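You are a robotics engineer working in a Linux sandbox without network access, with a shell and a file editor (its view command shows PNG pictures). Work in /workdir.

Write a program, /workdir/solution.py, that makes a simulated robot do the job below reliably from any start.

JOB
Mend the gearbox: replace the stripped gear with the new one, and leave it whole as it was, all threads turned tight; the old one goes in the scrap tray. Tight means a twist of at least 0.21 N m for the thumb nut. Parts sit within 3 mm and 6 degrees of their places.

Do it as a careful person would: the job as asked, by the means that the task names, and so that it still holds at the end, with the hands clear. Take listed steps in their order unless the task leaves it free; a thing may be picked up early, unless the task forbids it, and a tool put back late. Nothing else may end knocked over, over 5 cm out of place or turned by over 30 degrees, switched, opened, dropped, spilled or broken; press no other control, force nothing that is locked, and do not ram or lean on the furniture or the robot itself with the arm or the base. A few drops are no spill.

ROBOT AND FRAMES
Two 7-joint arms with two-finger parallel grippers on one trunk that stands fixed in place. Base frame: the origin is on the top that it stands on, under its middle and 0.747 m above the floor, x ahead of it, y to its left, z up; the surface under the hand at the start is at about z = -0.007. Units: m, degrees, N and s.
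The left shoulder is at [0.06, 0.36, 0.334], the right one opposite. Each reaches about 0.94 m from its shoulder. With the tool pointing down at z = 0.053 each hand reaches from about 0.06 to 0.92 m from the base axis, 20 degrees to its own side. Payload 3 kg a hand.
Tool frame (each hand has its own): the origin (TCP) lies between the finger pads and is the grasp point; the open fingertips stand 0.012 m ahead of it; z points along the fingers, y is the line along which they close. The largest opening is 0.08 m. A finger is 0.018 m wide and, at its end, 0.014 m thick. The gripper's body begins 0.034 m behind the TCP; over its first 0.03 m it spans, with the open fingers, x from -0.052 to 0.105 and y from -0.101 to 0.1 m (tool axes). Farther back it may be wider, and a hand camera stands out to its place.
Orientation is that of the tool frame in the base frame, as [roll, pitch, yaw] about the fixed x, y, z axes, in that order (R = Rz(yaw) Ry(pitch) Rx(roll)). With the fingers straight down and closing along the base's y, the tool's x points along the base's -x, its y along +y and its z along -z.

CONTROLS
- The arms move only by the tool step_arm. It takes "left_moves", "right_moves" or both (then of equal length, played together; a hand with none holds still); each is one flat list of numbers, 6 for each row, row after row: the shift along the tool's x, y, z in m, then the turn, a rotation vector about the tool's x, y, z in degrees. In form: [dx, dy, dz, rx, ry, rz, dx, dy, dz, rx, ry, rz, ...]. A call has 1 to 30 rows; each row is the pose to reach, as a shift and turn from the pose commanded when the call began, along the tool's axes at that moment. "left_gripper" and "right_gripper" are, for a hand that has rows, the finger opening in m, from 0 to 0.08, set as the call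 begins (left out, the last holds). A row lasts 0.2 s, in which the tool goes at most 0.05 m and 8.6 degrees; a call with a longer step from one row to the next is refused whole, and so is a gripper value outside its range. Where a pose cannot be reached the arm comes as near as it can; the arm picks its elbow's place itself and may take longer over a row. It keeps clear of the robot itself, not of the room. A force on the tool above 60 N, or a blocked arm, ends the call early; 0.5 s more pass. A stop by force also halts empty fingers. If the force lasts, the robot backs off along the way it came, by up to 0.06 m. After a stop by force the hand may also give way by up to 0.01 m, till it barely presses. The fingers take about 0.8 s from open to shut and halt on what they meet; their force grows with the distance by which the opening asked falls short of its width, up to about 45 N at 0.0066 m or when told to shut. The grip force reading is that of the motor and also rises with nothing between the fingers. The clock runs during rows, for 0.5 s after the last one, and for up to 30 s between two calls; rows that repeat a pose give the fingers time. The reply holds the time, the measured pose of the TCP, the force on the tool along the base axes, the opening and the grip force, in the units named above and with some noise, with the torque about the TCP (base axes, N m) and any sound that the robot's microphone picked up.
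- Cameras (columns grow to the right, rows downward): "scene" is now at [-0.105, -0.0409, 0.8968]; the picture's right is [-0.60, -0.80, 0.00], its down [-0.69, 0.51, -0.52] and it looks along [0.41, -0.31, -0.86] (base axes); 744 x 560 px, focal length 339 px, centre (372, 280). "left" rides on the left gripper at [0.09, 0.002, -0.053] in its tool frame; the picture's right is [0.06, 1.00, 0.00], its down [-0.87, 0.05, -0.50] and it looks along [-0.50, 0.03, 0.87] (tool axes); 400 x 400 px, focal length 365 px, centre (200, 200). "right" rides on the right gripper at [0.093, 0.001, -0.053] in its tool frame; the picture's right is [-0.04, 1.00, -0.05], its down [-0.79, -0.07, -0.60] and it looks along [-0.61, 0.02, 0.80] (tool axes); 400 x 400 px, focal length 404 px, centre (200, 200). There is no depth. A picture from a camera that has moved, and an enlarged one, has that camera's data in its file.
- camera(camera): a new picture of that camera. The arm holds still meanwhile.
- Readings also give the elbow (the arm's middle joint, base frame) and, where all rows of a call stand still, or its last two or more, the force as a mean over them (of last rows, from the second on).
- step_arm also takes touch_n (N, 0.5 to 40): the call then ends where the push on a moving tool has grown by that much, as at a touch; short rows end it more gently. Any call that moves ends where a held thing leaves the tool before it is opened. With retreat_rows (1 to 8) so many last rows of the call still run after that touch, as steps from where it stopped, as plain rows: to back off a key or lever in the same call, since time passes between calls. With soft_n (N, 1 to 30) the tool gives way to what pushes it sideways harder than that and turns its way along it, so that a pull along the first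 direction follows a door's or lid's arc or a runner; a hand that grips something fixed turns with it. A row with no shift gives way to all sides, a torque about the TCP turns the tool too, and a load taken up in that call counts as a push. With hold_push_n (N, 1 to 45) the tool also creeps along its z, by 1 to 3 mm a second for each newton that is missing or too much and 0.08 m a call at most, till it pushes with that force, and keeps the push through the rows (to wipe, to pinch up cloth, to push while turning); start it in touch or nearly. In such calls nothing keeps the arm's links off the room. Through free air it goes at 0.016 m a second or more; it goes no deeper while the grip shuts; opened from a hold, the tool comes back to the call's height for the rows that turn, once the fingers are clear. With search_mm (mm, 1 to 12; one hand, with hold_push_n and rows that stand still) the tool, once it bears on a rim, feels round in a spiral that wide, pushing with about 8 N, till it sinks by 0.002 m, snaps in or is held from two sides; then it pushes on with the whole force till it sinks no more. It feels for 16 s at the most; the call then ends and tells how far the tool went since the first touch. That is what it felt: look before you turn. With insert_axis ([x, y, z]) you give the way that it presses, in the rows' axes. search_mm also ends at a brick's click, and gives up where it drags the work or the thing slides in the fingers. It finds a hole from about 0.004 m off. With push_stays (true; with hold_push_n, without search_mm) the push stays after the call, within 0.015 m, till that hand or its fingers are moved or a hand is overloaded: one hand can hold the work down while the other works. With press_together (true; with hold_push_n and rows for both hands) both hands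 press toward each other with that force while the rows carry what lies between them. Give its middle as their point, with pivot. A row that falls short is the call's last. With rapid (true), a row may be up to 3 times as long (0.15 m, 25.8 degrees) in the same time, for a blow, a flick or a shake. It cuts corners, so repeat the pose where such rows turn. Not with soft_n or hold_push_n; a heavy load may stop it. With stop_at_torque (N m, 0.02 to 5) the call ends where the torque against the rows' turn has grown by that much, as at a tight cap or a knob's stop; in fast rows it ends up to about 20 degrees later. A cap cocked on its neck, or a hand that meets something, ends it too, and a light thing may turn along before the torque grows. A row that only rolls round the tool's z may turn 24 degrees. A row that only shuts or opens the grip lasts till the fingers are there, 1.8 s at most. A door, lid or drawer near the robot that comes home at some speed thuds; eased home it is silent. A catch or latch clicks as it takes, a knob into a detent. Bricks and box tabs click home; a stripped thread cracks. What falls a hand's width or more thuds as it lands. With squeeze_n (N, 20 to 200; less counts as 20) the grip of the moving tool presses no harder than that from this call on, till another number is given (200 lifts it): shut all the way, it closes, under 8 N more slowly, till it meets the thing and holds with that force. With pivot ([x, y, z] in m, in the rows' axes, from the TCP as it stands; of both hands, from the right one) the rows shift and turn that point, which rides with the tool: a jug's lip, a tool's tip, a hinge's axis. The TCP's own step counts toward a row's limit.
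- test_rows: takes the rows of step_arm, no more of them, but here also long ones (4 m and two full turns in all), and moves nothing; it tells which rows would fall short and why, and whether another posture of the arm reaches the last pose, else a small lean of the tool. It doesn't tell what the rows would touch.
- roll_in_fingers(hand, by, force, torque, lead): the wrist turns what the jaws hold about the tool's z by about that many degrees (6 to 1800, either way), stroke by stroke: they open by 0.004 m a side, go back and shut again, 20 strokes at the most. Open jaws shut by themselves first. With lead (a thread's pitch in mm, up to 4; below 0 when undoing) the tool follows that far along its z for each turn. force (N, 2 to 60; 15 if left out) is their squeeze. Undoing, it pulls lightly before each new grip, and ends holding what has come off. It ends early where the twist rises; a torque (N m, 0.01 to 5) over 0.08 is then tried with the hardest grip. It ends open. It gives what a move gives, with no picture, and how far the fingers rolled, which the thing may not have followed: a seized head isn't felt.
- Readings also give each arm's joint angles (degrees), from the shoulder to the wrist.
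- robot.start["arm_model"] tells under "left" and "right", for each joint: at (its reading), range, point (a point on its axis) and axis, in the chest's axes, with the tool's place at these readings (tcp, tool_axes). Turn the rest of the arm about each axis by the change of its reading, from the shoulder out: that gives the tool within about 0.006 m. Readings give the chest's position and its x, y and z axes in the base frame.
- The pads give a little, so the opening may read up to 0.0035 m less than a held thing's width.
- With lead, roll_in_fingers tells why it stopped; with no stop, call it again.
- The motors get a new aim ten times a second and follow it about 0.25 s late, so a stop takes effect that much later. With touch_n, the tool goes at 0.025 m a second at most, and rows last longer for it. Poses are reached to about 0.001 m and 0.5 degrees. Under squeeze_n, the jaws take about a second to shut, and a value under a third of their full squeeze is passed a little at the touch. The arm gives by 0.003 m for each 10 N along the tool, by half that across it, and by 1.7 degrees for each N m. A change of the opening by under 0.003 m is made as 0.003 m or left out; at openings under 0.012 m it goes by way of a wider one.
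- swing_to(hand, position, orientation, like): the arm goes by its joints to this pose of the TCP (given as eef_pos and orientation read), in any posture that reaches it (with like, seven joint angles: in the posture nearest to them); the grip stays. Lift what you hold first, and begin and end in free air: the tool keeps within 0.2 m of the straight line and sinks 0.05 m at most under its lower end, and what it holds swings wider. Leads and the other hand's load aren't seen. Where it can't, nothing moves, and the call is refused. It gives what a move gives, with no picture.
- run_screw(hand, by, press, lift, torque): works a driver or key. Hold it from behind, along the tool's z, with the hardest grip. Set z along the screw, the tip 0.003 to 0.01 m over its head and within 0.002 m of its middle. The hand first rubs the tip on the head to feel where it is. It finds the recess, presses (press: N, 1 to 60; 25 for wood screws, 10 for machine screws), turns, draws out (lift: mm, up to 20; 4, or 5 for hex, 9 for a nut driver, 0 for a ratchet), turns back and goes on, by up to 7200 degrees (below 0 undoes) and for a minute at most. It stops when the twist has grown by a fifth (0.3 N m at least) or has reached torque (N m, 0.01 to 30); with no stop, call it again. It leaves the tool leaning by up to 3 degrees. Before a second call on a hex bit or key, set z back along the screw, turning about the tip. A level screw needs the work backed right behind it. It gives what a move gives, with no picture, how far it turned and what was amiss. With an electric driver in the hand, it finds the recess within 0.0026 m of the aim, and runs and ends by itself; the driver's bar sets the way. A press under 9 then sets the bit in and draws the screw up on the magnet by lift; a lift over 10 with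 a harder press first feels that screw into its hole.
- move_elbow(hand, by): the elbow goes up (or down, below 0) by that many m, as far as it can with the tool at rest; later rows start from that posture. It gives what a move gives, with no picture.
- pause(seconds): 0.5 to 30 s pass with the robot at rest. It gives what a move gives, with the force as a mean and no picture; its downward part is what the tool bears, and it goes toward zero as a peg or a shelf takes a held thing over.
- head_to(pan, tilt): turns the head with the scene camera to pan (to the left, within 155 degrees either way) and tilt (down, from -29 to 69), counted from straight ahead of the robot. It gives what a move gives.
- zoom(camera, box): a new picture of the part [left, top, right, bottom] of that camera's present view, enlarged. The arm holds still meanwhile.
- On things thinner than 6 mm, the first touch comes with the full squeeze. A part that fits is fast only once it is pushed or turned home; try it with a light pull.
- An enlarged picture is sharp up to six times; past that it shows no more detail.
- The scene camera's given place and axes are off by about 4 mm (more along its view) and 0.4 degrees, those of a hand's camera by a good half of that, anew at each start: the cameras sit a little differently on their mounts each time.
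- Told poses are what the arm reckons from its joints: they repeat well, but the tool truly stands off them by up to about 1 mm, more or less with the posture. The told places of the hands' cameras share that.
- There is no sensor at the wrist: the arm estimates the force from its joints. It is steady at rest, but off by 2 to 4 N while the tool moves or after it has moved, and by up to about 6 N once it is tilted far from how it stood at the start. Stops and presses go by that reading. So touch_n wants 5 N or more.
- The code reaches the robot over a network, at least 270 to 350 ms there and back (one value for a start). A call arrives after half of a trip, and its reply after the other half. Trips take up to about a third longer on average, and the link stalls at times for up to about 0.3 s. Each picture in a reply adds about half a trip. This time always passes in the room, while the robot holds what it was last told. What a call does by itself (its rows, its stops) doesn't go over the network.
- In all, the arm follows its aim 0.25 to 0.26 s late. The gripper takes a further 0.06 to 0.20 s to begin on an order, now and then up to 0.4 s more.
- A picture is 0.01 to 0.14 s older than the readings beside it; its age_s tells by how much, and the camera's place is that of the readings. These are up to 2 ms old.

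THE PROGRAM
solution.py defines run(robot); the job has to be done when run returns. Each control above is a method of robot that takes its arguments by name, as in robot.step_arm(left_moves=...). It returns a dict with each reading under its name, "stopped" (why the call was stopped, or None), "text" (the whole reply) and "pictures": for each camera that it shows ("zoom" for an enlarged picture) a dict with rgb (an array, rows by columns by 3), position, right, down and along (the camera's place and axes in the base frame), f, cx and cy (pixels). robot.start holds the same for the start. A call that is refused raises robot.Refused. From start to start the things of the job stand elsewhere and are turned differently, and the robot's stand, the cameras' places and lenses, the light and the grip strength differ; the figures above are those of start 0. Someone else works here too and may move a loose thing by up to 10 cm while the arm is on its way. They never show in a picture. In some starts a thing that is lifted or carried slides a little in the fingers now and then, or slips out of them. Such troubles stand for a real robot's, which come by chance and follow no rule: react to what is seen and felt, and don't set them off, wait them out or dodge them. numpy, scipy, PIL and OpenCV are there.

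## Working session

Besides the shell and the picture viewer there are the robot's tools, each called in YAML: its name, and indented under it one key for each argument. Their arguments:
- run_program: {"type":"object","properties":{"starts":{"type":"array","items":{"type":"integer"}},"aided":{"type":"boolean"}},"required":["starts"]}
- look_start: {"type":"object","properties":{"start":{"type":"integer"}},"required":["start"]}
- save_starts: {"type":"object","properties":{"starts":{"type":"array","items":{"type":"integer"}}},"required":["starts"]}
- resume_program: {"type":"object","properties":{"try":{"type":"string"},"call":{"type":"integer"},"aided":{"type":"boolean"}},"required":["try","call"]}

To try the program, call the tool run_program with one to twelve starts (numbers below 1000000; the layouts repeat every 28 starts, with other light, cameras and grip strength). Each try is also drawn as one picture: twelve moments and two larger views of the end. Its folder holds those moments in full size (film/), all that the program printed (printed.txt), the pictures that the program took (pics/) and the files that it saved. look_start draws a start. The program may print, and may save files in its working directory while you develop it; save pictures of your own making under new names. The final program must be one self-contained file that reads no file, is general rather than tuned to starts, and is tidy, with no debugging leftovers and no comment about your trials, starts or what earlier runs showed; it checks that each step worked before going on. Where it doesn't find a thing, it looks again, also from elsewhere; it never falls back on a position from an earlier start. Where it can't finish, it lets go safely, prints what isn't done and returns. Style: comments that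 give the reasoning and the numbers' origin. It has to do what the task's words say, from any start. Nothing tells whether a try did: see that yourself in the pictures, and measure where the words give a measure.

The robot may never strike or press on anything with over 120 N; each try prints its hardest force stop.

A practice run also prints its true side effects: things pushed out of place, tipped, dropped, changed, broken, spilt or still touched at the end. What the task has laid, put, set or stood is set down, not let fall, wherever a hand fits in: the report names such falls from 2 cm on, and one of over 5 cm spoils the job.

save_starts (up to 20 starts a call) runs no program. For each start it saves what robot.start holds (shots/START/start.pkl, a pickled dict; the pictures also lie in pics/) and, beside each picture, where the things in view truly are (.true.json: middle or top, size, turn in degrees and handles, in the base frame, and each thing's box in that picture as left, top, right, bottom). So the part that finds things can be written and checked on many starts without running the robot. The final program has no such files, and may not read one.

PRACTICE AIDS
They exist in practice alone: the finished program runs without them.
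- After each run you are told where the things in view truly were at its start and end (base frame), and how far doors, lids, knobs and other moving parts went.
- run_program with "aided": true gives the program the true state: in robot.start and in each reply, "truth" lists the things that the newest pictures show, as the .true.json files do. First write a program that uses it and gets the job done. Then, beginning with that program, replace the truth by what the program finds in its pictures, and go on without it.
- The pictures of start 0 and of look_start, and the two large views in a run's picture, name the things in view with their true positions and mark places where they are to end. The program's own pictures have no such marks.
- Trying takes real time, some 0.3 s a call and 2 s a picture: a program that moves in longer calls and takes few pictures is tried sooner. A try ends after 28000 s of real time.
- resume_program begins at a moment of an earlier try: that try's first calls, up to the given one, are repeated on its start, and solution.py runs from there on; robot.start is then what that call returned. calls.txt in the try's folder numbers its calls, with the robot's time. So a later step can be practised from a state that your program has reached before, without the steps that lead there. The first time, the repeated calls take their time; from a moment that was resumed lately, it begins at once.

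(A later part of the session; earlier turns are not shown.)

```bash
cd /workdir && ls && wc -l src/*.py && cat build.sh && cat src/motion.py
```

```text
build.sh
cal.py
cu.py
dims.py
drop.py
e.py
e10.py
e11.py
e12.py
e7.py
e8.py
e9.py
ed.py
fake.py
finds.pkl
hdr.py
holds.py
kin.py
lay.py
log.txt
mb.py
mont.py
off.py
old
pics
plan.py
pr.py
prof.py
runs
s.sh
shots
shots.pkl
slips.py
sm.py
solution.py
src
start0
state.py
t.py
t10.py
t11.py
t12.py
t13.py
t2.py
t20.py
t21.py
t22.py
t23.py
t24.py
t25.py
t26.py
t3.py
t4.py
t5.npy
t5.py
t6.py
t7.py
t8.py
t9.py
tail.py
tr.sh
v
where.py
wt.py
    40 src/dev.py
   535 src/hand.py
    49 src/hooks.py
   881 src/job.py
   264 src/motion.py
    74 src/parts.py
   293 src/sight.py
   192 src/table.py
  2328 total
#!/bin/bash
cd /workdir; P="hdr.py src/motion.py src/sight.py src/parts.py src/table.py src/hand.py src/job.py"
if [ "$1" = final ]; then cat $P > solution.py; else cat $P src/dev.py src/hooks.py "$@" tail.py > solution.py; fi
python3 -m pyflakes solution.py 2>/dev/null | grep -v "redefin\|imported but"; python3 -c "import runpy,os;os.makedirs('/tmp/fk',exist_ok=True);os.chdir('/tmp/fk');runpy.run_path('/workdir/solution.py')"

UP = np.array([0.0, 0.0, 1.0])


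class Trouble(Exception):
    """A step could not be done."""


class OutOfReach(Trouble):
    """The arm fell short of a pose."""


def wrap(angle, period=360.0):
    return (angle + period / 2) % period - period / 2


def unit(angle):
    return np.stack([np.cos(np.radians(angle)), np.sin(np.radians(angle))], axis=-1)


def bearing(v):
    return np.degrees(np.arctan2(v[1], v[0]))


def length(v):
    return np.linalg.norm(v, axis=-1)


def turn(axes, angles):
    return Rotation.from_euler(axes, angles, degrees=True).as_matrix()


def at(xy, z):
    return np.array([xy[0], xy[1], z])


def tool_axes(heading, tilt=0.0):
    """Fingers down, the camera's side toward `heading`. A tilt about the line on which
    the jaws close swings the fingertips that way too, and raises the camera."""
    (c, s), (ct, st) = unit(heading), unit(tilt)
    return np.array([[c * ct, s, c * st], [s * ct, -c, s * st], [st, 0.0, -ct]])


def between(start, end, step, sweep):
    """Poses from one to the other, at most `step` metres and `sweep` degrees apart."""
    spin = Rotation.from_matrix(start[1].T @ end[1]).as_rotvec()
    n = int(max(length(end[0] - start[0]) / step, np.degrees(length(spin)) / sweep)) + 1
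    return [(start[0] + (end[0] - start[0]) * s, start[1] @ Rotation.from_rotvec(spin * s).as_matrix())
            for s in np.arange(1, n + 1) / n]


# ---------------------------------------------------------------- the arms

class Arm:
    """One arm, worked like a crane: its links stay near the upright plane through the
    shoulder. `roll` is the hand's turn against that plane, anticlockwise from above and
    0 with the camera toward the shoulder."""

    # Shoulder to wrist: 0.212 m with the elbow at its stop and 0.72 m stretched. Close
    # to either the arm throws its elbow to the side.
    STRETCH = (0.232, 0.69)

    def __init__(self, robot, side, readings):
        self.robot, self.side, self.readings = robot, side, readings
        self.model = model = robot.start["arm_model"][side]
        joints = np.array(model["point"])
        self.shoulder = joints[0] + robot.start["chest position"]
        self.inward = -np.sign(self.shoulder[1])
        self.sense = np.sign(model["axis"][0][2])  # the left arm's joints count the other way
        wrist = np.array(model["tcp"]) - joints[5]
        self.hand_length = abs(wrist @ model["axis"][6])
        self.wrist_offset = np.sqrt(wrist @ wrist - self.hand_length ** 2)
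        self.mid_roll = -self.sense * np.mean(model["range"][6])
        self.roll_span = np.ptp(model["range"][6]) / 2 - 25  # the elbow's place uses up some
        self.aim_p, self.aim_R = self.p, self.R
        camera = robot.start["pictures"][side]
        self.eye = self.R.T @ (camera["position"] - self.p)
        # The fingers fill the foot of the picture, so the camera aims a little high.
        self.gaze = self.R.T @ (np.array(camera["along"]) - 0.1 * np.array(camera["down"]))
        self.mount = np.zeros(6)

    def reading(self, name):
        return np.array(self.readings[f"{self.side}_{name}"])

    @property
    def p(self):
        return self.reading("eef_pos")

    @property
    def R(self):
        return turn("xyz", self.reading("orientation"))

    @property
    def opening(self):
        return float(self.reading("opening"))

    def azimuth(self, p):
        return bearing(p[:2] - self.shoulder[:2])

    def radius(self, p):
        return length(p[:2] - self.shoulder[:2])

    def place(self, azimuth, radius, z):
        return at(self.shoulder[:2] + radius * unit(azimuth), z)

    def roll_for(self, p, heading):
        return self.mid_roll + wrap(heading - 180 - self.azimuth(p) - self.mid_roll)

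    def heading_for(self, p, roll):
        return self.azimuth(p) + 180 + roll

    def stance(self):
        """The commanded pose as place, heading and tilt."""
        x = self.aim_R[:, 0]
        return self.aim_p.copy(), bearing(x), np.degrees(np.arcsin(x[2]))

    def wrist(self, p, R):
        """The wrist stands off the tool's axis on the side of the elbow, which is some
        0.3 m over the shoulder."""
        top = p - self.hand_length * R[:, 2]
        side = R[:, :2] @ (R[:, :2].T @ (self.shoulder + 0.3 * UP - top))
        return top + self.wrist_offset * side / length(side)

    def too_near(self, p, R):
        return self.radius(self.wrist(p, R)) < self.STRETCH[0]

    def reaches(self, p, R):
        return (not self.too_near(p, R) and length(self.wrist(p, R) - self.shoulder) < self.STRETCH[1]
                and abs(self.roll_for(p, bearing(R[:, 0])) - self.mid_roll) < self.roll_span)

    def play(self, poses, grip=None, **options):
        """Runs through these base-frame poses, a row each; tells why it stopped, if it did."""
        while poses:
            rows = []
            for p, R in poses[:30]:
                spin = Rotation.from_matrix(self.aim_R.T @ R).as_rotvec(degrees=True)
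                if rows and length(spin - rows[-1][3:]) > 90:
                    break  # rotation vectors jump at half a turn
                rows.append(np.r_[self.aim_R.T @ (p - self.aim_p), spin])
            order = {f"{self.side}_moves": np.round(np.ravel(rows), 6).tolist()}
            if grip is not None:
                order[f"{self.side}_gripper"] = float(min(grip, 0.08))
            reply = self.robot.step_arm(**order, **options)
            self.readings.update(reply)
            self.aim_p, self.aim_R = poses[len(rows) - 1]
            if reply["stopped"] or "hold_push_n" in options:
                self.resync(1.0)
            if reply["stopped"]:
                return reply["stopped"]
            poses, grip = poses[len(rows):], None
        return None

    def resync(self, share=0.5):
        """Rows count from the commanded pose, which isn't told. In free air the measured
        pose scatters about it, so my reckoning of it is drawn part way there."""
        self.aim_p = self.aim_p + share * (self.p - self.aim_p)
        off = Rotation.from_matrix(self.aim_R.T @ self.R).as_rotvec()
        self.aim_R = self.aim_R @ Rotation.from_rotvec(share * off).as_matrix()

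    def line(self, p, R=None, step=0.03, grip=None, **options):
        """A straight move at `step` metres a row."""
        end = (p, self.aim_R if R is None else R)
        return self.play(between((self.aim_p, self.aim_R), end, step, 8), grip, **options)

    def jaws(self, opening, **options):
        self.play([(self.aim_p, self.aim_R)], opening, **options)

    def spin(self, angle, step=22.5, grip=None, z=None, **options):
        """Works the jaws, then goes to height z, then rolls anticlockwise by angle."""
        poses = [] if grip is None else [(self.aim_p, self.aim_R)]
        p = self.aim_p
        if z is not None:
            p = at(p, z)
            poses.append((p, self.aim_R))
        angle *= 0.99999  # so that half a turn fits into one call
        n = int(np.ceil(abs(angle) / step))
        poses += [(p, self.aim_R @ turn("z", -angle * i / n)) for i in range(1, n + 1)]
        return self.play(poses, grip, **options)

    def arc(self, start, end, walled):
        """Poses from one stance to another, swinging round the shoulder: farther in where a
        wall is in the way, and farther out where the arm would have to fold too far."""
        a, b = [np.array([self.azimuth(p), self.radius(p), p[2], self.roll_for(p, heading), tilt])
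                for p, heading, tilt in (start, end)]
        d = b - a
        way = length([np.radians(d[0]) * max(a[1], b[1]), d[1], d[2]])
        n = int(max(way / 0.025, np.hypot(d[0] + d[3], d[4]) / 7.5)) + 1
        poses = [(start[0], tool_axes(*start[1:]))]
        for azimuth, radius, z, roll, tilt in a + np.outer(np.arange(1, n) / n, d):
            R = tool_axes(azimuth + 180 + roll, tilt)
            while radius > 0.3 and walled(self.place(azimuth, radius, z), R):
                radius -= 0.01
            while self.too_near(self.place(azimuth, radius, z), R):
                radius += 0.003
            poses.append((self.place(azimuth, radius, z), R))
        return poses + [(end[0], tool_axes(*end[1:]))]

    def follow(self, poses, grip=None, step=0.045):
        """A move through free air, which has to arrive."""
        path = [(self.aim_p, self.aim_R)]
        for pose in poses:
            # Coming down on a thing at 12 mm a row, the arm stops at under 100 N.
            way = pose[0] - path[-1][0]
            sinking = pose[0][2] < 0.25 and way[2] < -0.012
            path += between(path[-1], pose, min(step, -0.012 * length(way) / way[2]) if sinking else step, 8.3)
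        stopped = self.play(path[1:], grip)
        short = length(self.p - path[-1][0]) > 0.005 or abs(self.R - path[-1][1]).max() > 0.05
        self.resync(1.0 if short else 0.5)
        if stopped:
            raise Trouble(f"the {self.side} arm was {stopped}")
        if short:
            raise OutOfReach(f"the {self.side} arm fell short of its place")

    def swing(self, p, R, like):
        self.readings.update(self.robot.swing_to(
            hand=self.side, position=p.tolist(), like=[float(angle) for angle in like],
            orientation=Rotation.from_matrix(R).as_euler("xyz", degrees=True).tolist()))
        self.aim_p, self.aim_R = p, R
        if self.readings["stopped"]:
            self.resync(1.0)

    def tuck(self, azimuth):
        """Stands the arm up, elbow in the crane's plane, the hand high over all on the table."""
        self.line(at(self.aim_p, max(self.aim_p[2], 0.40)), step=0.04)
        self.swing(self.place(azimuth, 0.32, 0.56), tool_axes(azimuth + 180),
                   [self.sense * azimuth, -30, 0, 120, 0, 90, 0])

    def unwind(self):
        """A wrist that has gone round the wrong way would soon be at its stop."""
        if abs(self.reading("joint angles")[4]) > 125:
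            self.tuck(self.azimuth(self.p))

    def rates(self, joints):
        """How the tool shifts and turns with each joint, in this posture."""
        points, axes = np.array([*self.model["point"], self.model["tcp"]]), np.array(self.model["axis"], float)
        for i, angle in enumerate(joints - self.model["at"]):
            R = Rotation.from_rotvec(axes[i] * angle, degrees=True).as_matrix()
            points[i + 1:] = (points[i + 1:] - points[i]) @ R.T + points[i]
            axes[i + 1:] = axes[i + 1:] @ R.T
        return np.c_[np.cross(axes, points[-1] - points[:-1]), axes].T

    def awkwardness(self, joints):
        """Chiefly the joints' travel for a shift of the tool, in radians to the metre. It is
        5 or 6 in a good posture; from about 11 on, the arm may shudder against a hard thing."""
        to_stops = abs(joints - np.transpose(self.model["range"])).min(axis=0)
        return (np.linalg.norm(np.linalg.pinv(self.rates(joints))[:, :3], 2)
                + abs(joints[2]) / 25 + np.maximum(3 - to_stops / 2, 0).sum())

    def ease(self):
        """Left to itself the arm wanders into awkward postures. This takes it to the best one
        nearby, the tool at rest, in stages of 32 degrees, in which the tool strays by 1 mm."""
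        now, (low, high) = self.reading("joint angles"), np.transpose(self.model["range"])
        best, stages = self.awkwardness(now) - 1, []
        for way in np.outer((1, -1), np.linalg.svd(self.rates(now))[2][-1]):
            path = [now]
            while len(path) < 36 and np.all((path[-1] + 4 * way > low) & (path[-1] + 4 * way < high)):
                path.append(path[-1] + 4 * way)
                idle = np.linalg.svd(self.rates(path[-1]))[2][-1]  # the joints' move that leaves the tool alone
                way = idle * np.sign(idle @ way)
                if (cost := self.awkwardness(path[-1])) < best:
                    best, stages = cost, path[:0:-8][::-1]
        with suppress(self.robot.Refused):
            for like in stages:
                self.swing(self.aim_p, self.aim_R, like)
```

```bash
cd /workdir && cat src/hand.py
```

```text
# ---------------------------------------------------------------- finding and handling things

def hand_points(opening):
    """Points on the hand, in the tool frame: fingers, body, camera and the wrist above."""
    fingers = [[x, side * (opening / 2 + y), z] for side in (-1, 1) for x in (-0.009, 0.009)
               for y, z in ((0, 0.012), (0.014, 0.012), (0.018, -0.008), (0.028, -0.025))]
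    body = [[x, y, -0.034] for x in np.linspace(-0.052, 0.035, 7) for y in np.linspace(-0.101, 0.101, 15)]
    camera = [[x, y, z] for x, z in ((0.05, -0.034), (0.07, -0.034), (0.09, -0.034), (0.105, -0.034), (0.125, -0.07))
              for y in (-0.025, 0, 0.025)]
    return np.r_[fingers, body, camera, level(oblong(0.04, 0.101), -0.09), level(circle(0.08), -0.13)]


OPEN_HAND = hand_points(0.05)
FOOTPRINT = Shape(0.01).mark(oblong(0.095, 0.047), 0).edges[:, 0]


class Thing:
    """A thing of the job: its drawing, its outline and height, and the turn after which
    it looks the same."""

    rests = {0: 180}

    def __init__(self, name, shape, outline, height, period):
        self.name, self.shape, self.height, self.period = name, shape, height, period
        self.corners = np.r_[level(outline, 0), level(outline, height)]
        self.radius = length(outline).max()
        self.pose = None
        self.fell = False  # so that it may lie any way up

    def hull(self, pose=None):
        return (pose or self.pose).to_base(self.corners)

    def bottom(self, pose):
        return pose.to_base(self.shape.edges[:, 0])[:, 2].min()


class Part(Thing):
    """A part of the gearbox, with its seat (x, z) there. The jaws take it where it is
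    `width` across, with the fingertips `foot` above its underside. `rests` gives each lean at
    which it can lie, with the most that it may lean when let go so as to end that way."""

    def __init__(self, *looks, seat, width, foot, rests, fitted=True):
        super().__init__(*looks)
        self.seat, self.width, self.foot, self.rests, self.fitted = seat, width, foot, rests, fitted
        self.slack = 0.0  # how far it is above its seat
        self.flats = None  # how the flats of a nut that bears stand to the gearbox
        self.tight = False

    def best_rest(self, axis, tilt):
        """The most upright way to leave it, with its axis thus in the tool frame of a hand
        now at this tilt, and the tilt for that. Beyond the tilts tried here, the camera or
        the hand's back would be on the table long before the part."""
        tilts = np.r_[tilt, np.arange(-25, 55 if self.shape is NUT else 66)]
        leans = np.degrees(np.arccos(np.clip(unit(tilts) @ [-axis[2], axis[0]], -1, 1)))
        rest = min(rest for rest, most in self.rests.items() if leans.min() <= most)
        return rest, tilts[np.argmin(np.maximum(abs(leans - rest), 1.5))]


Hold = namedtuple("Hold", "p R")  # a held part's place and axes in the tool frame


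class Handler:
    """Knows where things are, and moves one hand among them."""

    TILTS = (0, 10, -10, 15, 20, -20, 25, 30, 35, 40, 45, 50, 55, 60)
    ALL_TILTS = sorted(range(-45, 66, 5), key=abs)
    CARRY = 0.032  # over the table: clear of a part or tray that someone has moved
    SURE = 0.36  # a drawing's likeness on its thing is 0.45 or more, on anything else about 0.2

    def __init__(self, robot):
        self.robot = robot
        readings = dict(robot.start)
        self.arms = [Arm(robot, side, readings) for side in ("right", "left")]
        self.table = Table()
        self.box = Thing("gearbox", WHOLE, oblong(0.095, 0.045), HOUSING_TOP, 360)
        self.tray = Thing("tray", TRAY, oblong(0.055, 0.055), TRAY_RIM, 90)
        self.nuts = [Part("thumb nut", NUT, circle(0.015, 0, 12), 0.016, 30, seat=(x, NUT_SEAT), width=0.029,
                          foot=0.0045, rests={0: 28, 38: 70, 90: 108, 180: 180}) for x in (-STUD_X, STUD_X)]
        self.bridge = Part("bridge", BRIDGE, oblong(0.09, 0.013), 0.012, 360,
                           seat=(0, BRIDGE_SEAT), width=0.026, foot=0.002, rests={0: 180})
        self.old_gear, self.new_gear = [
            Part(name, GEAR, circle(0.0275, 0, 12), 0.022, TOOTH, seat=(SHAFT_X, GEAR_SEAT), width=0.02,
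                 foot=0.011, rests={0: 70, 90: 0, 142: 143, 180: 180}, fitted=fitted)
            for name, fitted in (("stripped gear", True), ("new gear", False))]
        self.parts = [*self.nuts, self.bridge, self.old_gear, self.new_gear]
        self.held = self.held_width = self.hold = self.hold_seen = None
        self.unreached = []
        self.bumped = False  # into something, since it last looked round
        self.leeway = dict(z=0.005)  # in what a picture tells, until the camera's mount is measured

    # ---- room to move

    def loose_things(self):
        things = [self.tray, self.box] + [part for part in self.parts if not part.fitted and part is not self.held]
        return [thing for thing in things if thing.pose]

    def heights(self, *ignored, bold=False):
        """A map of the height that the hand has to stay above. A bold one takes the small
        things on the table for sheets of paper, and leaves it to the touch to tell;
        any other also keeps room for the gearbox's parts that are yet to be fitted."""
        heights = self.table.heights(self.arms, 0.0 if bold else 0.05)
        for arm in self.arms:
            if arm is not self.arm:
                heights[length(self.table.cells - arm.shoulder[:2]) < 0.16] = 0.4  # its shoulder
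        for thing in self.loose_things():
            if thing not in ignored:
                hulls = [thing.hull()]
                if thing is self.box:
                    hulls += [thing.pose.to_base(top) for top in self.works(bold)]
                for hull in hulls:
                    under = self.table.patch(hull, 0.001)
                    heights[under] = np.maximum(heights[under], hull[:, 2].max())
                if thing is self.tray:
                    floor = thing.pose.to_base(level(oblong(0.043, 0.043), TRAY_FLOOR))
                    heights[self.table.patch(floor)] = floor[0, 2]
        return heights

    def works(self, as_it_is):
        """The tops of the gears, of the bridge or the shafts, and of the nuts or the studs."""
        bridge, *nuts = [part.fitted or not as_it_is for part in (self.bridge, *self.nuts)]
        return [level(oblong(0.05, 0.027), 0.055), level(oblong(0.091, 0.015 if bridge else 0.007), 0.083),
                *(level(circle(0.016 if nut else 0.005, x), 0.098) for nut, x in zip(nuts, (-STUD_X, STUD_X)))]

    def moving_points(self, opening=None):
        points = hand_points(opening or self.arm.opening)
        if self.held:
            load = self.held.pose.size * np.r_[self.held.corners, self.held.shape.edges[::4, 0]]
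            points = np.r_[points, load @ self.hold.R.T + self.hold.p]
        return points

    def overlap(self, heights, points, p, R):
        """By how much the hand would have to rise to be clear."""
        points = np.r_[points @ R.T + p, self.arm.wrist(p, R) + 0.075 * BALL]
        return np.max(heights[self.table.index(points)] - points[:, 2])

    def allows(self, heights, points, p, heading, tilt, gap=0.0):
        R = tool_axes(heading, tilt)
        return (self.arm.reaches(p, R) and self.overlap(heights, points, p, R) <= -gap
                and not any(length(p - q) < 0.05 and np.trace(R.T @ Q) > 2.95 for q, Q in self.unreached))

    def headings(self, p):
        return [self.arm.heading_for(p, roll) for roll in sorted(range(-180, 180, 15), key=abs)]

    def go(self, p, heading, tilt, grip=None):
        """Takes the hand to a stance, 2 cm over whatever is in the way. A load is thus
        carried low, and gently."""
        arm, heights = self.arm, self.heights()
        points = self.moving_points(max(grip or 0, arm.opening))
        start = arm.stance()
        poses = arm.arc(start, (p, heading, tilt), lambda *pose: self.overlap(heights, points, *pose) > 1)
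        heights[self.table.walls] = self.table.z  # there is no getting over those
        if length((p - start[0])[:2]) > 0.01 or abs(wrap(heading - start[1])) + abs(tilt - start[2]) > 10:
            needed = [q[2] + self.overlap(heights, points, q, R) + 0.02 for q, R in poses]
            floors = [min(start[0][2], p[2]) if self.held else q[2] for q, _ in poses]
            levels = np.maximum(ndimage.maximum_filter1d(needed, 3), floors)
            poses = [(at(q, z), R) for (q, R), z in zip(poses, levels)] + poses[-1:]
        try:
            arm.follow(poses, grip, 0.026 if self.held else 0.045)
        except Trouble as trouble:
            self.check_grip()
            self.unreached.append(poses[-1])
            if not isinstance(trouble, OutOfReach):
                self.bumped = True
                self.rise(0.04)
            arm.ease()
            raise
        self.check_grip()
        arm.ease()
        self.check_grip()

    def rise(self, by):
        self.arm.line(self.arm.aim_p + by * UP, step=0.015)
        self.arm.resync()

    # ---- looking

    def picture(self, of_load=False):
        arm = self.arm
        reply = self.robot.camera(camera=arm.side)
        arm.readings.update(reply)
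        view = View(reply["pictures"][arm.side], arm.R, arm.mount)
        cover_fingers(view, arm)
        if self.held and not of_load:
            view.cover(self.held.hull(self.held_pose(self.hold)))
        return view

    def viewpoint(self, point, distance, heading, tilt):
        return point - tool_axes(heading, tilt) @ (self.arm.eye + distance * self.arm.gaze), heading, tilt

    def look_at(self, point, distance, headings=None, tilts=(0, 20, 35, 50)):
        """A picture of the point from the first stance that the arm can take, or None."""
        if not self.held:
            self.arm.unwind()
        heights, points = self.heights(), self.moving_points(0.08)
        stances = (self.viewpoint(point, scale * distance, heading, tilt)
                   for scale, tilt, heading in product((1, 1.3), tilts, headings or self.headings(point)))
        for stance in islice((stance for stance in stances if self.allows(heights, points, *stance, gap=0.015)), 3):
            with suppress(OutOfReach):
                self.go(*stance, grip=None if self.held else 0.08)
                return self.picture()
        return None

    def floors(self, thing, spots):
        """The heights at which a thing may have come to rest, each with its share of the spots."""
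        def within(base, half_x, half_y):
            x, y, _ = abs((level(spots, 0) - base.pose.p) @ base.pose.R).T
            return (x < half_x) & (y < half_y)

        if thing not in self.parts:
            return [(self.table.z, spots)]
        box, tray = self.box, self.tray
        on_box, in_tray = within(box, 0.095, 0.045), within(tray, 0.045, 0.045)
        return [(self.table.z, spots[~on_box & ~in_tray]),
                (tray.pose.on(0, TRAY_FLOOR).z, spots[in_tray]),
                (box.pose.on(0, HOUSING_TOP).z, spots[on_box & ~within(box, 0.095, 0.012)]),
                (box.pose.on(0, GEAR_SEAT + 0.01).z, spots[within(box, 0.06, 0.035)]),
                (box.pose.on(0, NUT_SEAT).z, spots[within(box, 0.095, 0.018)])]

    def ways_to_lie(self, thing, floor):
        """For each of a thing's leans, its poses on a floor at this height."""
        for lean in thing.rests:
            pose = thing.pose._replace(z=0.0, pitch=0.0, roll=lean)
            yaws = {NUT: (0, 15), GEAR: np.arange(4) * TOOTH / 4, TRAY: range(0, 90, 3)}.get(thing.shape, range(-90, 90, 3))
            yield turned(pose._replace(z=floor - thing.bottom(pose)), range(0, 360, 12) if lean % 180 else yaws)

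    def seek(self, thing, view, centre, reach):
        """The poses in which this view may show a thing, the likeliest first, each with its likeness."""
        self.table.cover_leaflets(view)
        step = max(1.8 / view.zoom(centre), thing.radius / 25)
        spots = grid(centre, reach, step)
        spots = spots[self.table.top[self.table.index(spots)]]
        for other in self.parts:
            if other is not thing and other is not self.held and other.shape is thing.shape:
                view.cover(other.hull(self.seat(other) if other.fitted else other.pose))
        kinds = thing.shape is GEAR and self.table.colours(view)
        judge, small = strict_likeness if thing in self.parts else likeness, thing.shape in (NUT, GEAR)
        found = []
        for floor, spots in self.floors(thing, spots):
            if kinds and len(spots):
                white = share(kinds["pale"], view, spots, 0.012, floor + 0.015) > 0.4
                spots = spots[white == (thing is self.new_gear)]  # the stripped one is brown
            for poses in self.ways_to_lie(thing, floor) if len(spots) else ():
                for _, guess in search(thing.shape, poses, spots, step, view, 4 if floor == self.table.z else 2, small):
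                    found.append(best_fit(thing.shape, [guess], [view], doubts(0.004, 8, **self.leeway),
                                          max(step, 0.002), judge))
        return sorted(found, reverse=True)

    def refine(self, thing, view):
        """Puts a thing's pose right if the view shows it close to where it is thought to be."""
        pose, step = thing.pose, max(0.001, thing.radius / 30)
        yaws = {NUT: (0, 10, 20), GEAR: np.arange(4) * TOOTH / 4}.get(thing.shape, (-6, -3, 0, 3, 6))
        # The parts share the gearbox's size, which is measured; the tray has its own.
        sizes, leeway = ((0.94, 1.0, 1.06), dict(size=0.03)) if thing is self.tray else ((pose.size,), self.leeway)
        guesses = [pose] + [guess for size in sizes for _, guess in search(
            thing.shape, turned(pose._replace(size=size), yaws), grid(pose.xy, 0.018, step), step, view, 2)]
        score, pose = best_fit(thing.shape, guesses, [view], doubts(0.004, 8, **leeway), max(step, 0.002))
        if score < 0.5 and thing in (self.bridge, self.box):  # moved endwise, it would still show its long edges
            guesses = [pose.on(x, 0) for x in np.arange(-20, 21) * 0.005]
            slid = best_fit(thing.shape, guesses, [view], doubts(0.003, 2), 0.003)
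            score, pose = slid if slid[0] > score + 0.1 else (score, pose)
        # In the hand's shadow few edges show; they will do if they are just where they were.
        seen = score > self.SURE or score > 0.75 * self.SURE and length(pose.p - thing.pose.p) < 0.002
        if seen:
            thing.pose = pose
        return seen

    def find(self, thing):
        """Looks closely where a thing was; failing that, ever farther around."""
        near = 0.13 + 1.1 * thing.radius
        last = thing.pose
        centre = at(last.xy, self.table.z)
        view = not thing.fell and self.look_at(last.on(0, thing.height).p, near)
        if view and self.refine(thing, view):
            return
        around = [centre + at(distance * unit(angle), 0) for distance, count in ((0.13, 5), (0.3, 9))
                  for angle in np.arange(count) * 360 / count]
        low = self.table.top & (self.table.heights(self.arms) < self.table.z + 0.1)
        hints = []
        for point in [centre] + [point for point in around if point[0] > 0.05 and low[self.table.index(point)]]:
            view = self.look_at(point, 0.3, tilts=(25, 35, 50, 0))
            if view:
                hints += [(score, pose, view) for score, pose in self.seek(thing, view, point, 0.22)]
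                if self.follow_up(thing, hints, self.SURE, near):
                    return
        if not self.follow_up(thing, hints, self.SURE / 2, near):  # brass on wood shows faintly from afar
            raise Trouble(f"the {thing.name} is nowhere to be seen")

    def follow_up(self, thing, hints, least, distance):
        """Looks closer at the best hints that score at least so much, and strikes them off."""
        last = thing.pose
        for _ in range(6):
            score, thing.pose, view = max(hints, key=lambda hint: hint[0], default=(0, last, None))
            if score < least:
                break
            hints[:] = [hint for hint in hints if length(hint[1].xy - thing.pose.xy) > 0.025]
            if self.confirm(thing, view, distance):
                thing.fell = False
                return True
        thing.pose = last
        return False

    def confirm(self, thing, first, distance):
        """Checks a find from close by; a part from two sides, which also tells how it lies."""
        point = thing.pose.on(0, thing.height / 2).p
        second = self.look_at(point, distance)
        if second is None or thing not in self.parts:
            return second and self.refine(thing, second)
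        aside = [heading for heading in self.headings(point) if abs(wrap(heading - self.arm.stance()[1])) > 70]
        close = [view for view in (second, self.look_at(point, distance, aside)) if view]
        guesses = [thing.pose] + [pose for view in close for _, pose in self.seek(thing, view, point, 0.03)[:5]]
        if thing is self.bridge:
            guesses = [twin for pose in guesses for twin in turned(pose, (0, 180))]
        views = [first] + close
        score, pose = best_fit(thing.shape, guesses, views, doubts(0.004, 8), 0.003)
        # Or else it leans on something.
        guesses += [guess.moved(guess.p + rise * UP, pitch=pitch) for guess in (thing.pose, pose)
                    for rise in (0.005, 0.015) for pitch in (-12, -6, 0, 6, 12)]
        better, propped = best_fit(thing.shape, guesses, views, doubts(0.004, 8, z=0.005, pitch=10, roll=10), 0.004)
        floor = min(z for z, spots in self.floors(thing, thing.hull(propped)[:, :2]) if len(spots))
        if better > score + 0.07 and thing.bottom(propped) > floor - 0.002:
            pose = propped
        if strict_likeness(thing.shape, pose, views) < self.SURE:
            return False
        thing.pose = fit(thing.shape, pose, close, doubts(0.002, 5), 0.002)
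        # A bridge that shows no arrow lies on its back, and the hand can't turn so long a thing over.
        return thing is not self.bridge or likeness(ARROW, thing.pose, close) > self.SURE

    def look_round(self, *left_out):
        """Finds the loose things anew: a falling part, or someone else, may have moved them."""
        self.bumped = False
        for thing in self.loose_things():
            if thing not in left_out:
                self.find(thing)

    # ---- holding

    def seat(self, part):
        return self.box.pose.on(*part.seat)

    def by_rim(self, part, pose):
        """Whether it is a gear that lies so that its hub can't be taken."""
        return part.shape is GEAR and pose.lean >= 45

    def grip_point(self, part, pose, tilt):
        """The TCP's place, such that the fingertips' lowest corner is at the part's `foot`:
        6 mm under the middle of what they grip."""
        middle = pose.on(0, 0.004 if self.by_rim(part, pose) else part.foot + 0.006).p
        tips = np.abs(unit(tilt)) @ [0.012, 0.009]
        return at(middle, max(middle[2] - 0.006 * pose.size, part.bottom(pose) + 0.002) + tips)

    def grip_width(self, part):
        return part.pose.size * (2 * part.radius if self.by_rim(part, part.pose) else part.width)

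    def grip_opening(self, part, bold=False):
        return self.grip_width(part) + (0.006 if bold else 0.012)

    def grasp(self, part, tilts=TILTS, bold=False):
        """A stance that takes a loose part with room for the hand, or None: the least tilted one
        of those from which it can be left nearest to upright."""
        pose, shifts = part.pose, (0,)
        heights, points = self.heights(part, bold=bold), hand_points(self.grip_opening(part, bold))
        headings = self.headings(pose.p)
        if part is self.bridge:
            headings = sorted((pose.yaw, pose.yaw + 180), key=lambda heading: abs(wrap(heading - headings[0])))
            shifts = (0, -0.025, 0.025, -0.05, 0.05, -0.075, 0.075) if bold else shifts
        elif 12 < pose.lean < 160:  # the jaws should close along a level line of its rim
            askew = (0, 12, -12, 25, -25, 40, -40) if bold else (0,)
            headings = [bearing(pose.R[:, 2]) + end + angle for angle in askew for end in (0, 180)]
        ways = product(shifts, self.ALL_TILTS if bold or pose.lean > 12 else tilts, headings)
        if pose.lean > 12:
            def merit(way):
                axis = pose.R[:, 2] @ tool_axes(way[2], way[1])
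                return abs(axis[1]) > 0.15, part.best_rest(axis, way[1])[0]
            ways = sorted(ways, key=merit)
        for shift, tilt, heading in ways:
            stance = self.grip_point(part, pose.on(shift, 0), tilt), heading, tilt
            if self.allows(heights, points, *stance):
                return stance
        return None

    def reach_down(self, p):
        """The last few centimetres, stopping if the fingers land on something."""
        if self.arm.line(p, step=0.0035, touch_n=9):
            high = self.arm.p[2] - p[2]
            self.rise(0.002)
            if high > 0.003:
                raise Trouble("the fingers met something on the way down")

    def close_on(self, part):
        self.arm.jaws(0)
        if abs(self.arm.opening - self.grip_width(part)) > 0.005:
            raise Trouble(f"the jaws did not close on the {part.name}")

    def hold_of(self, pose):
        return Hold(self.arm.R.T @ (pose.p - self.arm.p), self.arm.R.T @ pose.R)

    def held_pose(self, hold):
        return self.held.pose.moved(self.arm.p + self.arm.R @ hold.p).with_axes(self.arm.R @ hold.R)

    def take_hold(self, part):
        """Notes how a part sits in the shut jaws, which have centred it between them."""
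        p, R = self.hold_of(part.pose)
        self.held, self.hold, self.held_width = part, Hold(p * [1, 0, 1], R), self.arm.opening
        pose = self.held_pose(self.hold)
        guesses = turned(pose, (0,) if part is self.bridge else np.arange(3) * part.period / 3)
        self.hold_seen = self.hold_of(best_fit(
            part.shape, guesses, [self.picture(of_load=True)], doubts(0.001, 4, z=0.001), 0.002)[1])

    def follow_slide(self, view):
        """Sees whether the part has slid in the fingers. Only the change from the last look
        counts, so that the errors of so flat a view drop out. A slide straight down is the
        likeliest change; any other has to fit clearly better."""
        shape, before = self.held.shape, self.hold_seen
        pose = self.held_pose(before)
        sunk = [pose.moved(pose.p - drop * UP) for drop in np.arange(-0.002, 0.011, 0.002)]
        tipped = [self.held_pose(Hold(turn("y", pitch) @ before.p + [x, 0, z], turn("y", pitch) @ before.R))
                  for x, z in [(0, 0), *circle(0.004, 0, 4)] for pitch in (0, -10, 10)]
        best = likeness(shape, pose, [view])
        for guesses, doubt, margin in ((sunk, dict(z=0.003), 0.02),
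                                       (tipped, doubts(0.003, 5, z=0.003, pitch=6, roll=6), 0.12)):
            score, seen = best_fit(shape, guesses, [view], doubt, 0.002)
            if score > max(best + margin, 0.8 * self.SURE):
                best, pose = score, seen
        now = self.hold_seen = self.hold_of(pose)
        self.hold = Hold(self.hold.p + now.p - before.p, now.R @ before.R.T @ self.hold.R)

    def check_grip(self):
        if self.held and (self.arm.opening < self.held_width - 0.006
                          or "left the tool" in (self.arm.readings["stopped"] or "")):
            part, self.held = self.held, None
            part.pose, part.fell = part.pose.moved(at(self.arm.p, self.table.z), pitch=0.0, roll=0.0), True
            raise Trouble(f"the {part.name} slipped out of the fingers")

    def level_tilt(self):
        """The hand's tilt at which the held part is level."""
        tilt = bearing([-self.hold.R[2, 2], self.hold.R[0, 2]])
        return 0.0 if abs(tilt) < 1.5 else wrap(tilt - 60) + 60

    def stance_for(self, p, heading, tilt):
        """The stance that has the held part at p."""
        return p - tool_axes(heading, tilt) @ self.hold.p, heading, tilt

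    def pick(self, part, tilts=TILTS):
        """Takes up a loose part, with a last look from just above it."""
        for _ in range(3):
            self.find(part)
            roomy = self.grasp(part, tilts) or self.grasp(part)
            stance = roomy or self.grasp(part, bold=True)
            if stance is None:
                raise Trouble(f"there is no room to take the {part.name}")
            (p, heading, tilt), before = stance, part.pose
            self.go(p + 0.045 * UP, heading, tilt, grip=self.grip_opening(part, not roomy))
            if self.refine(part, self.picture()) and length(part.pose.p - before.p) < 0.01:
                p = part.pose.p + part.pose.R @ before.R.T @ (p - before.p)
                self.arm.line(p + (0.025 if roomy else 0.045) * UP, step=0.01)
                self.unreached.append((p, self.arm.aim_R))  # not to be tried again, unless it works
                self.reach_down(p)
                self.unreached.pop()
                self.close_on(part)
                self.take_hold(part)
                self.rise(self.CARRY)
                return self.check_grip()
        raise Trouble(f"the {part.name} does not stay where it is seen")

    def set_down(self, p, heading, tilt, drop=0.0):
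        """Lowers the held part till it bears, and lets go. False if it bore too early."""
        self.go(p + self.CARRY * UP, heading, tilt)
        # The arm is heavy: only at a crawl does it land softly.
        heights = np.r_[np.arange(self.CARRY - 0.003, 0.008, -0.003), np.arange(0.008, 0 if drop else -0.006, -0.0014)]
        self.arm.play([(p + height * UP, self.arm.aim_R) for height in heights], touch_n=6)
        self.check_grip()
        if self.arm.p[2] > p[2] + 0.01:
            self.rise(0.02)
            self.check_grip()
            return False
        self.let_go()
        return True

    def let_go(self):
        part, pose = self.held, self.held_pose(self.hold)
        self.arm.jaws(self.held_width + 0.012)
        part.pose, part.fell = pose._replace(z=self.table.z, pitch=0.0, roll=0.0), pose.lean > 20
        self.held = None
        self.rise(0.04)

    def park(self, taken=False):
        """Sets the held part on the nearest bare spot where an upright hand can take it again."""
        part, arm, table = self.held, self.arm, self.table
        if self.bumped:
            self.look_round()
        self.follow_slide(self.picture(of_load=True))
        tilt = part.best_rest(self.hold.R[:, 2], arm.stance()[2])[1]
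        for _ in range(3):
            heights, points = self.heights(), hand_points(self.held_width + 0.03)
            room = ndimage.distance_transform_edt(table.top & ~(taken | (heights > table.z))) * table.CELL
            spots = table.cells[::3, ::3][room[::3, ::3] > 0.04]
            cost = length(spots - arm.p[:2]) + 5 * np.maximum(0.085 - room[table.index(spots)], 0)
            for spot in spots[np.argsort(cost)]:
                stance = 0.33 < arm.radius(spot) < 0.68 and self.parking_stance(spot, tilt, heights, points, room)
                if stance:
                    break
            else:
                break
            if self.set_down(*stance):
                return
            table.bare &= length(table.cells - spot) > part.radius
        raise Trouble(f"there is no room to lay the {part.name} down")

    def parking_stance(self, spot, tilt, heights, points, room):
        load = self.moving_points()[len(points):]
        for heading in sorted(self.headings(spot), key=lambda heading: abs(wrap(heading - self.arm.stance()[1]))):
            R = tool_axes(heading, tilt)
            p = at(spot, self.table.z - (load @ R[2]).min())
            # Steeply tilted, the hand's back is down before the part is.
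            drop = max(self.table.z + 0.001 - p[2] - (points @ R[2]).min(), 0) if abs(tilt) > 20 else 0.0
            if (room[self.table.index(load @ R.T + p)].min() > 0.025
                    and abs(self.arm.roll_for(p, heading) - self.arm.mid_roll) < 110
                    and self.allows(heights, points, p + (drop + 0.003) * UP, heading, tilt)
                    and self.allows(heights, points, at(p, self.table.z + 0.014), heading, 0)):
                return p + drop * UP, heading, tilt, drop
        return None

    def pick_upright(self, part):
        """Ends with the part level in an upright hand. One that had to be taken askew or
        by its end, or lies on its edge or its back, goes by way of a free spot."""
        for _ in range(7):
            if self.held is not part:
                self.pick(part)
            if abs(self.level_tilt()) < 8 and part.pose.lean < 6 and abs(self.hold.p[0]) < 0.015:
                return
            self.park()
        raise Trouble(f"the {part.name} can't be set upright")
```

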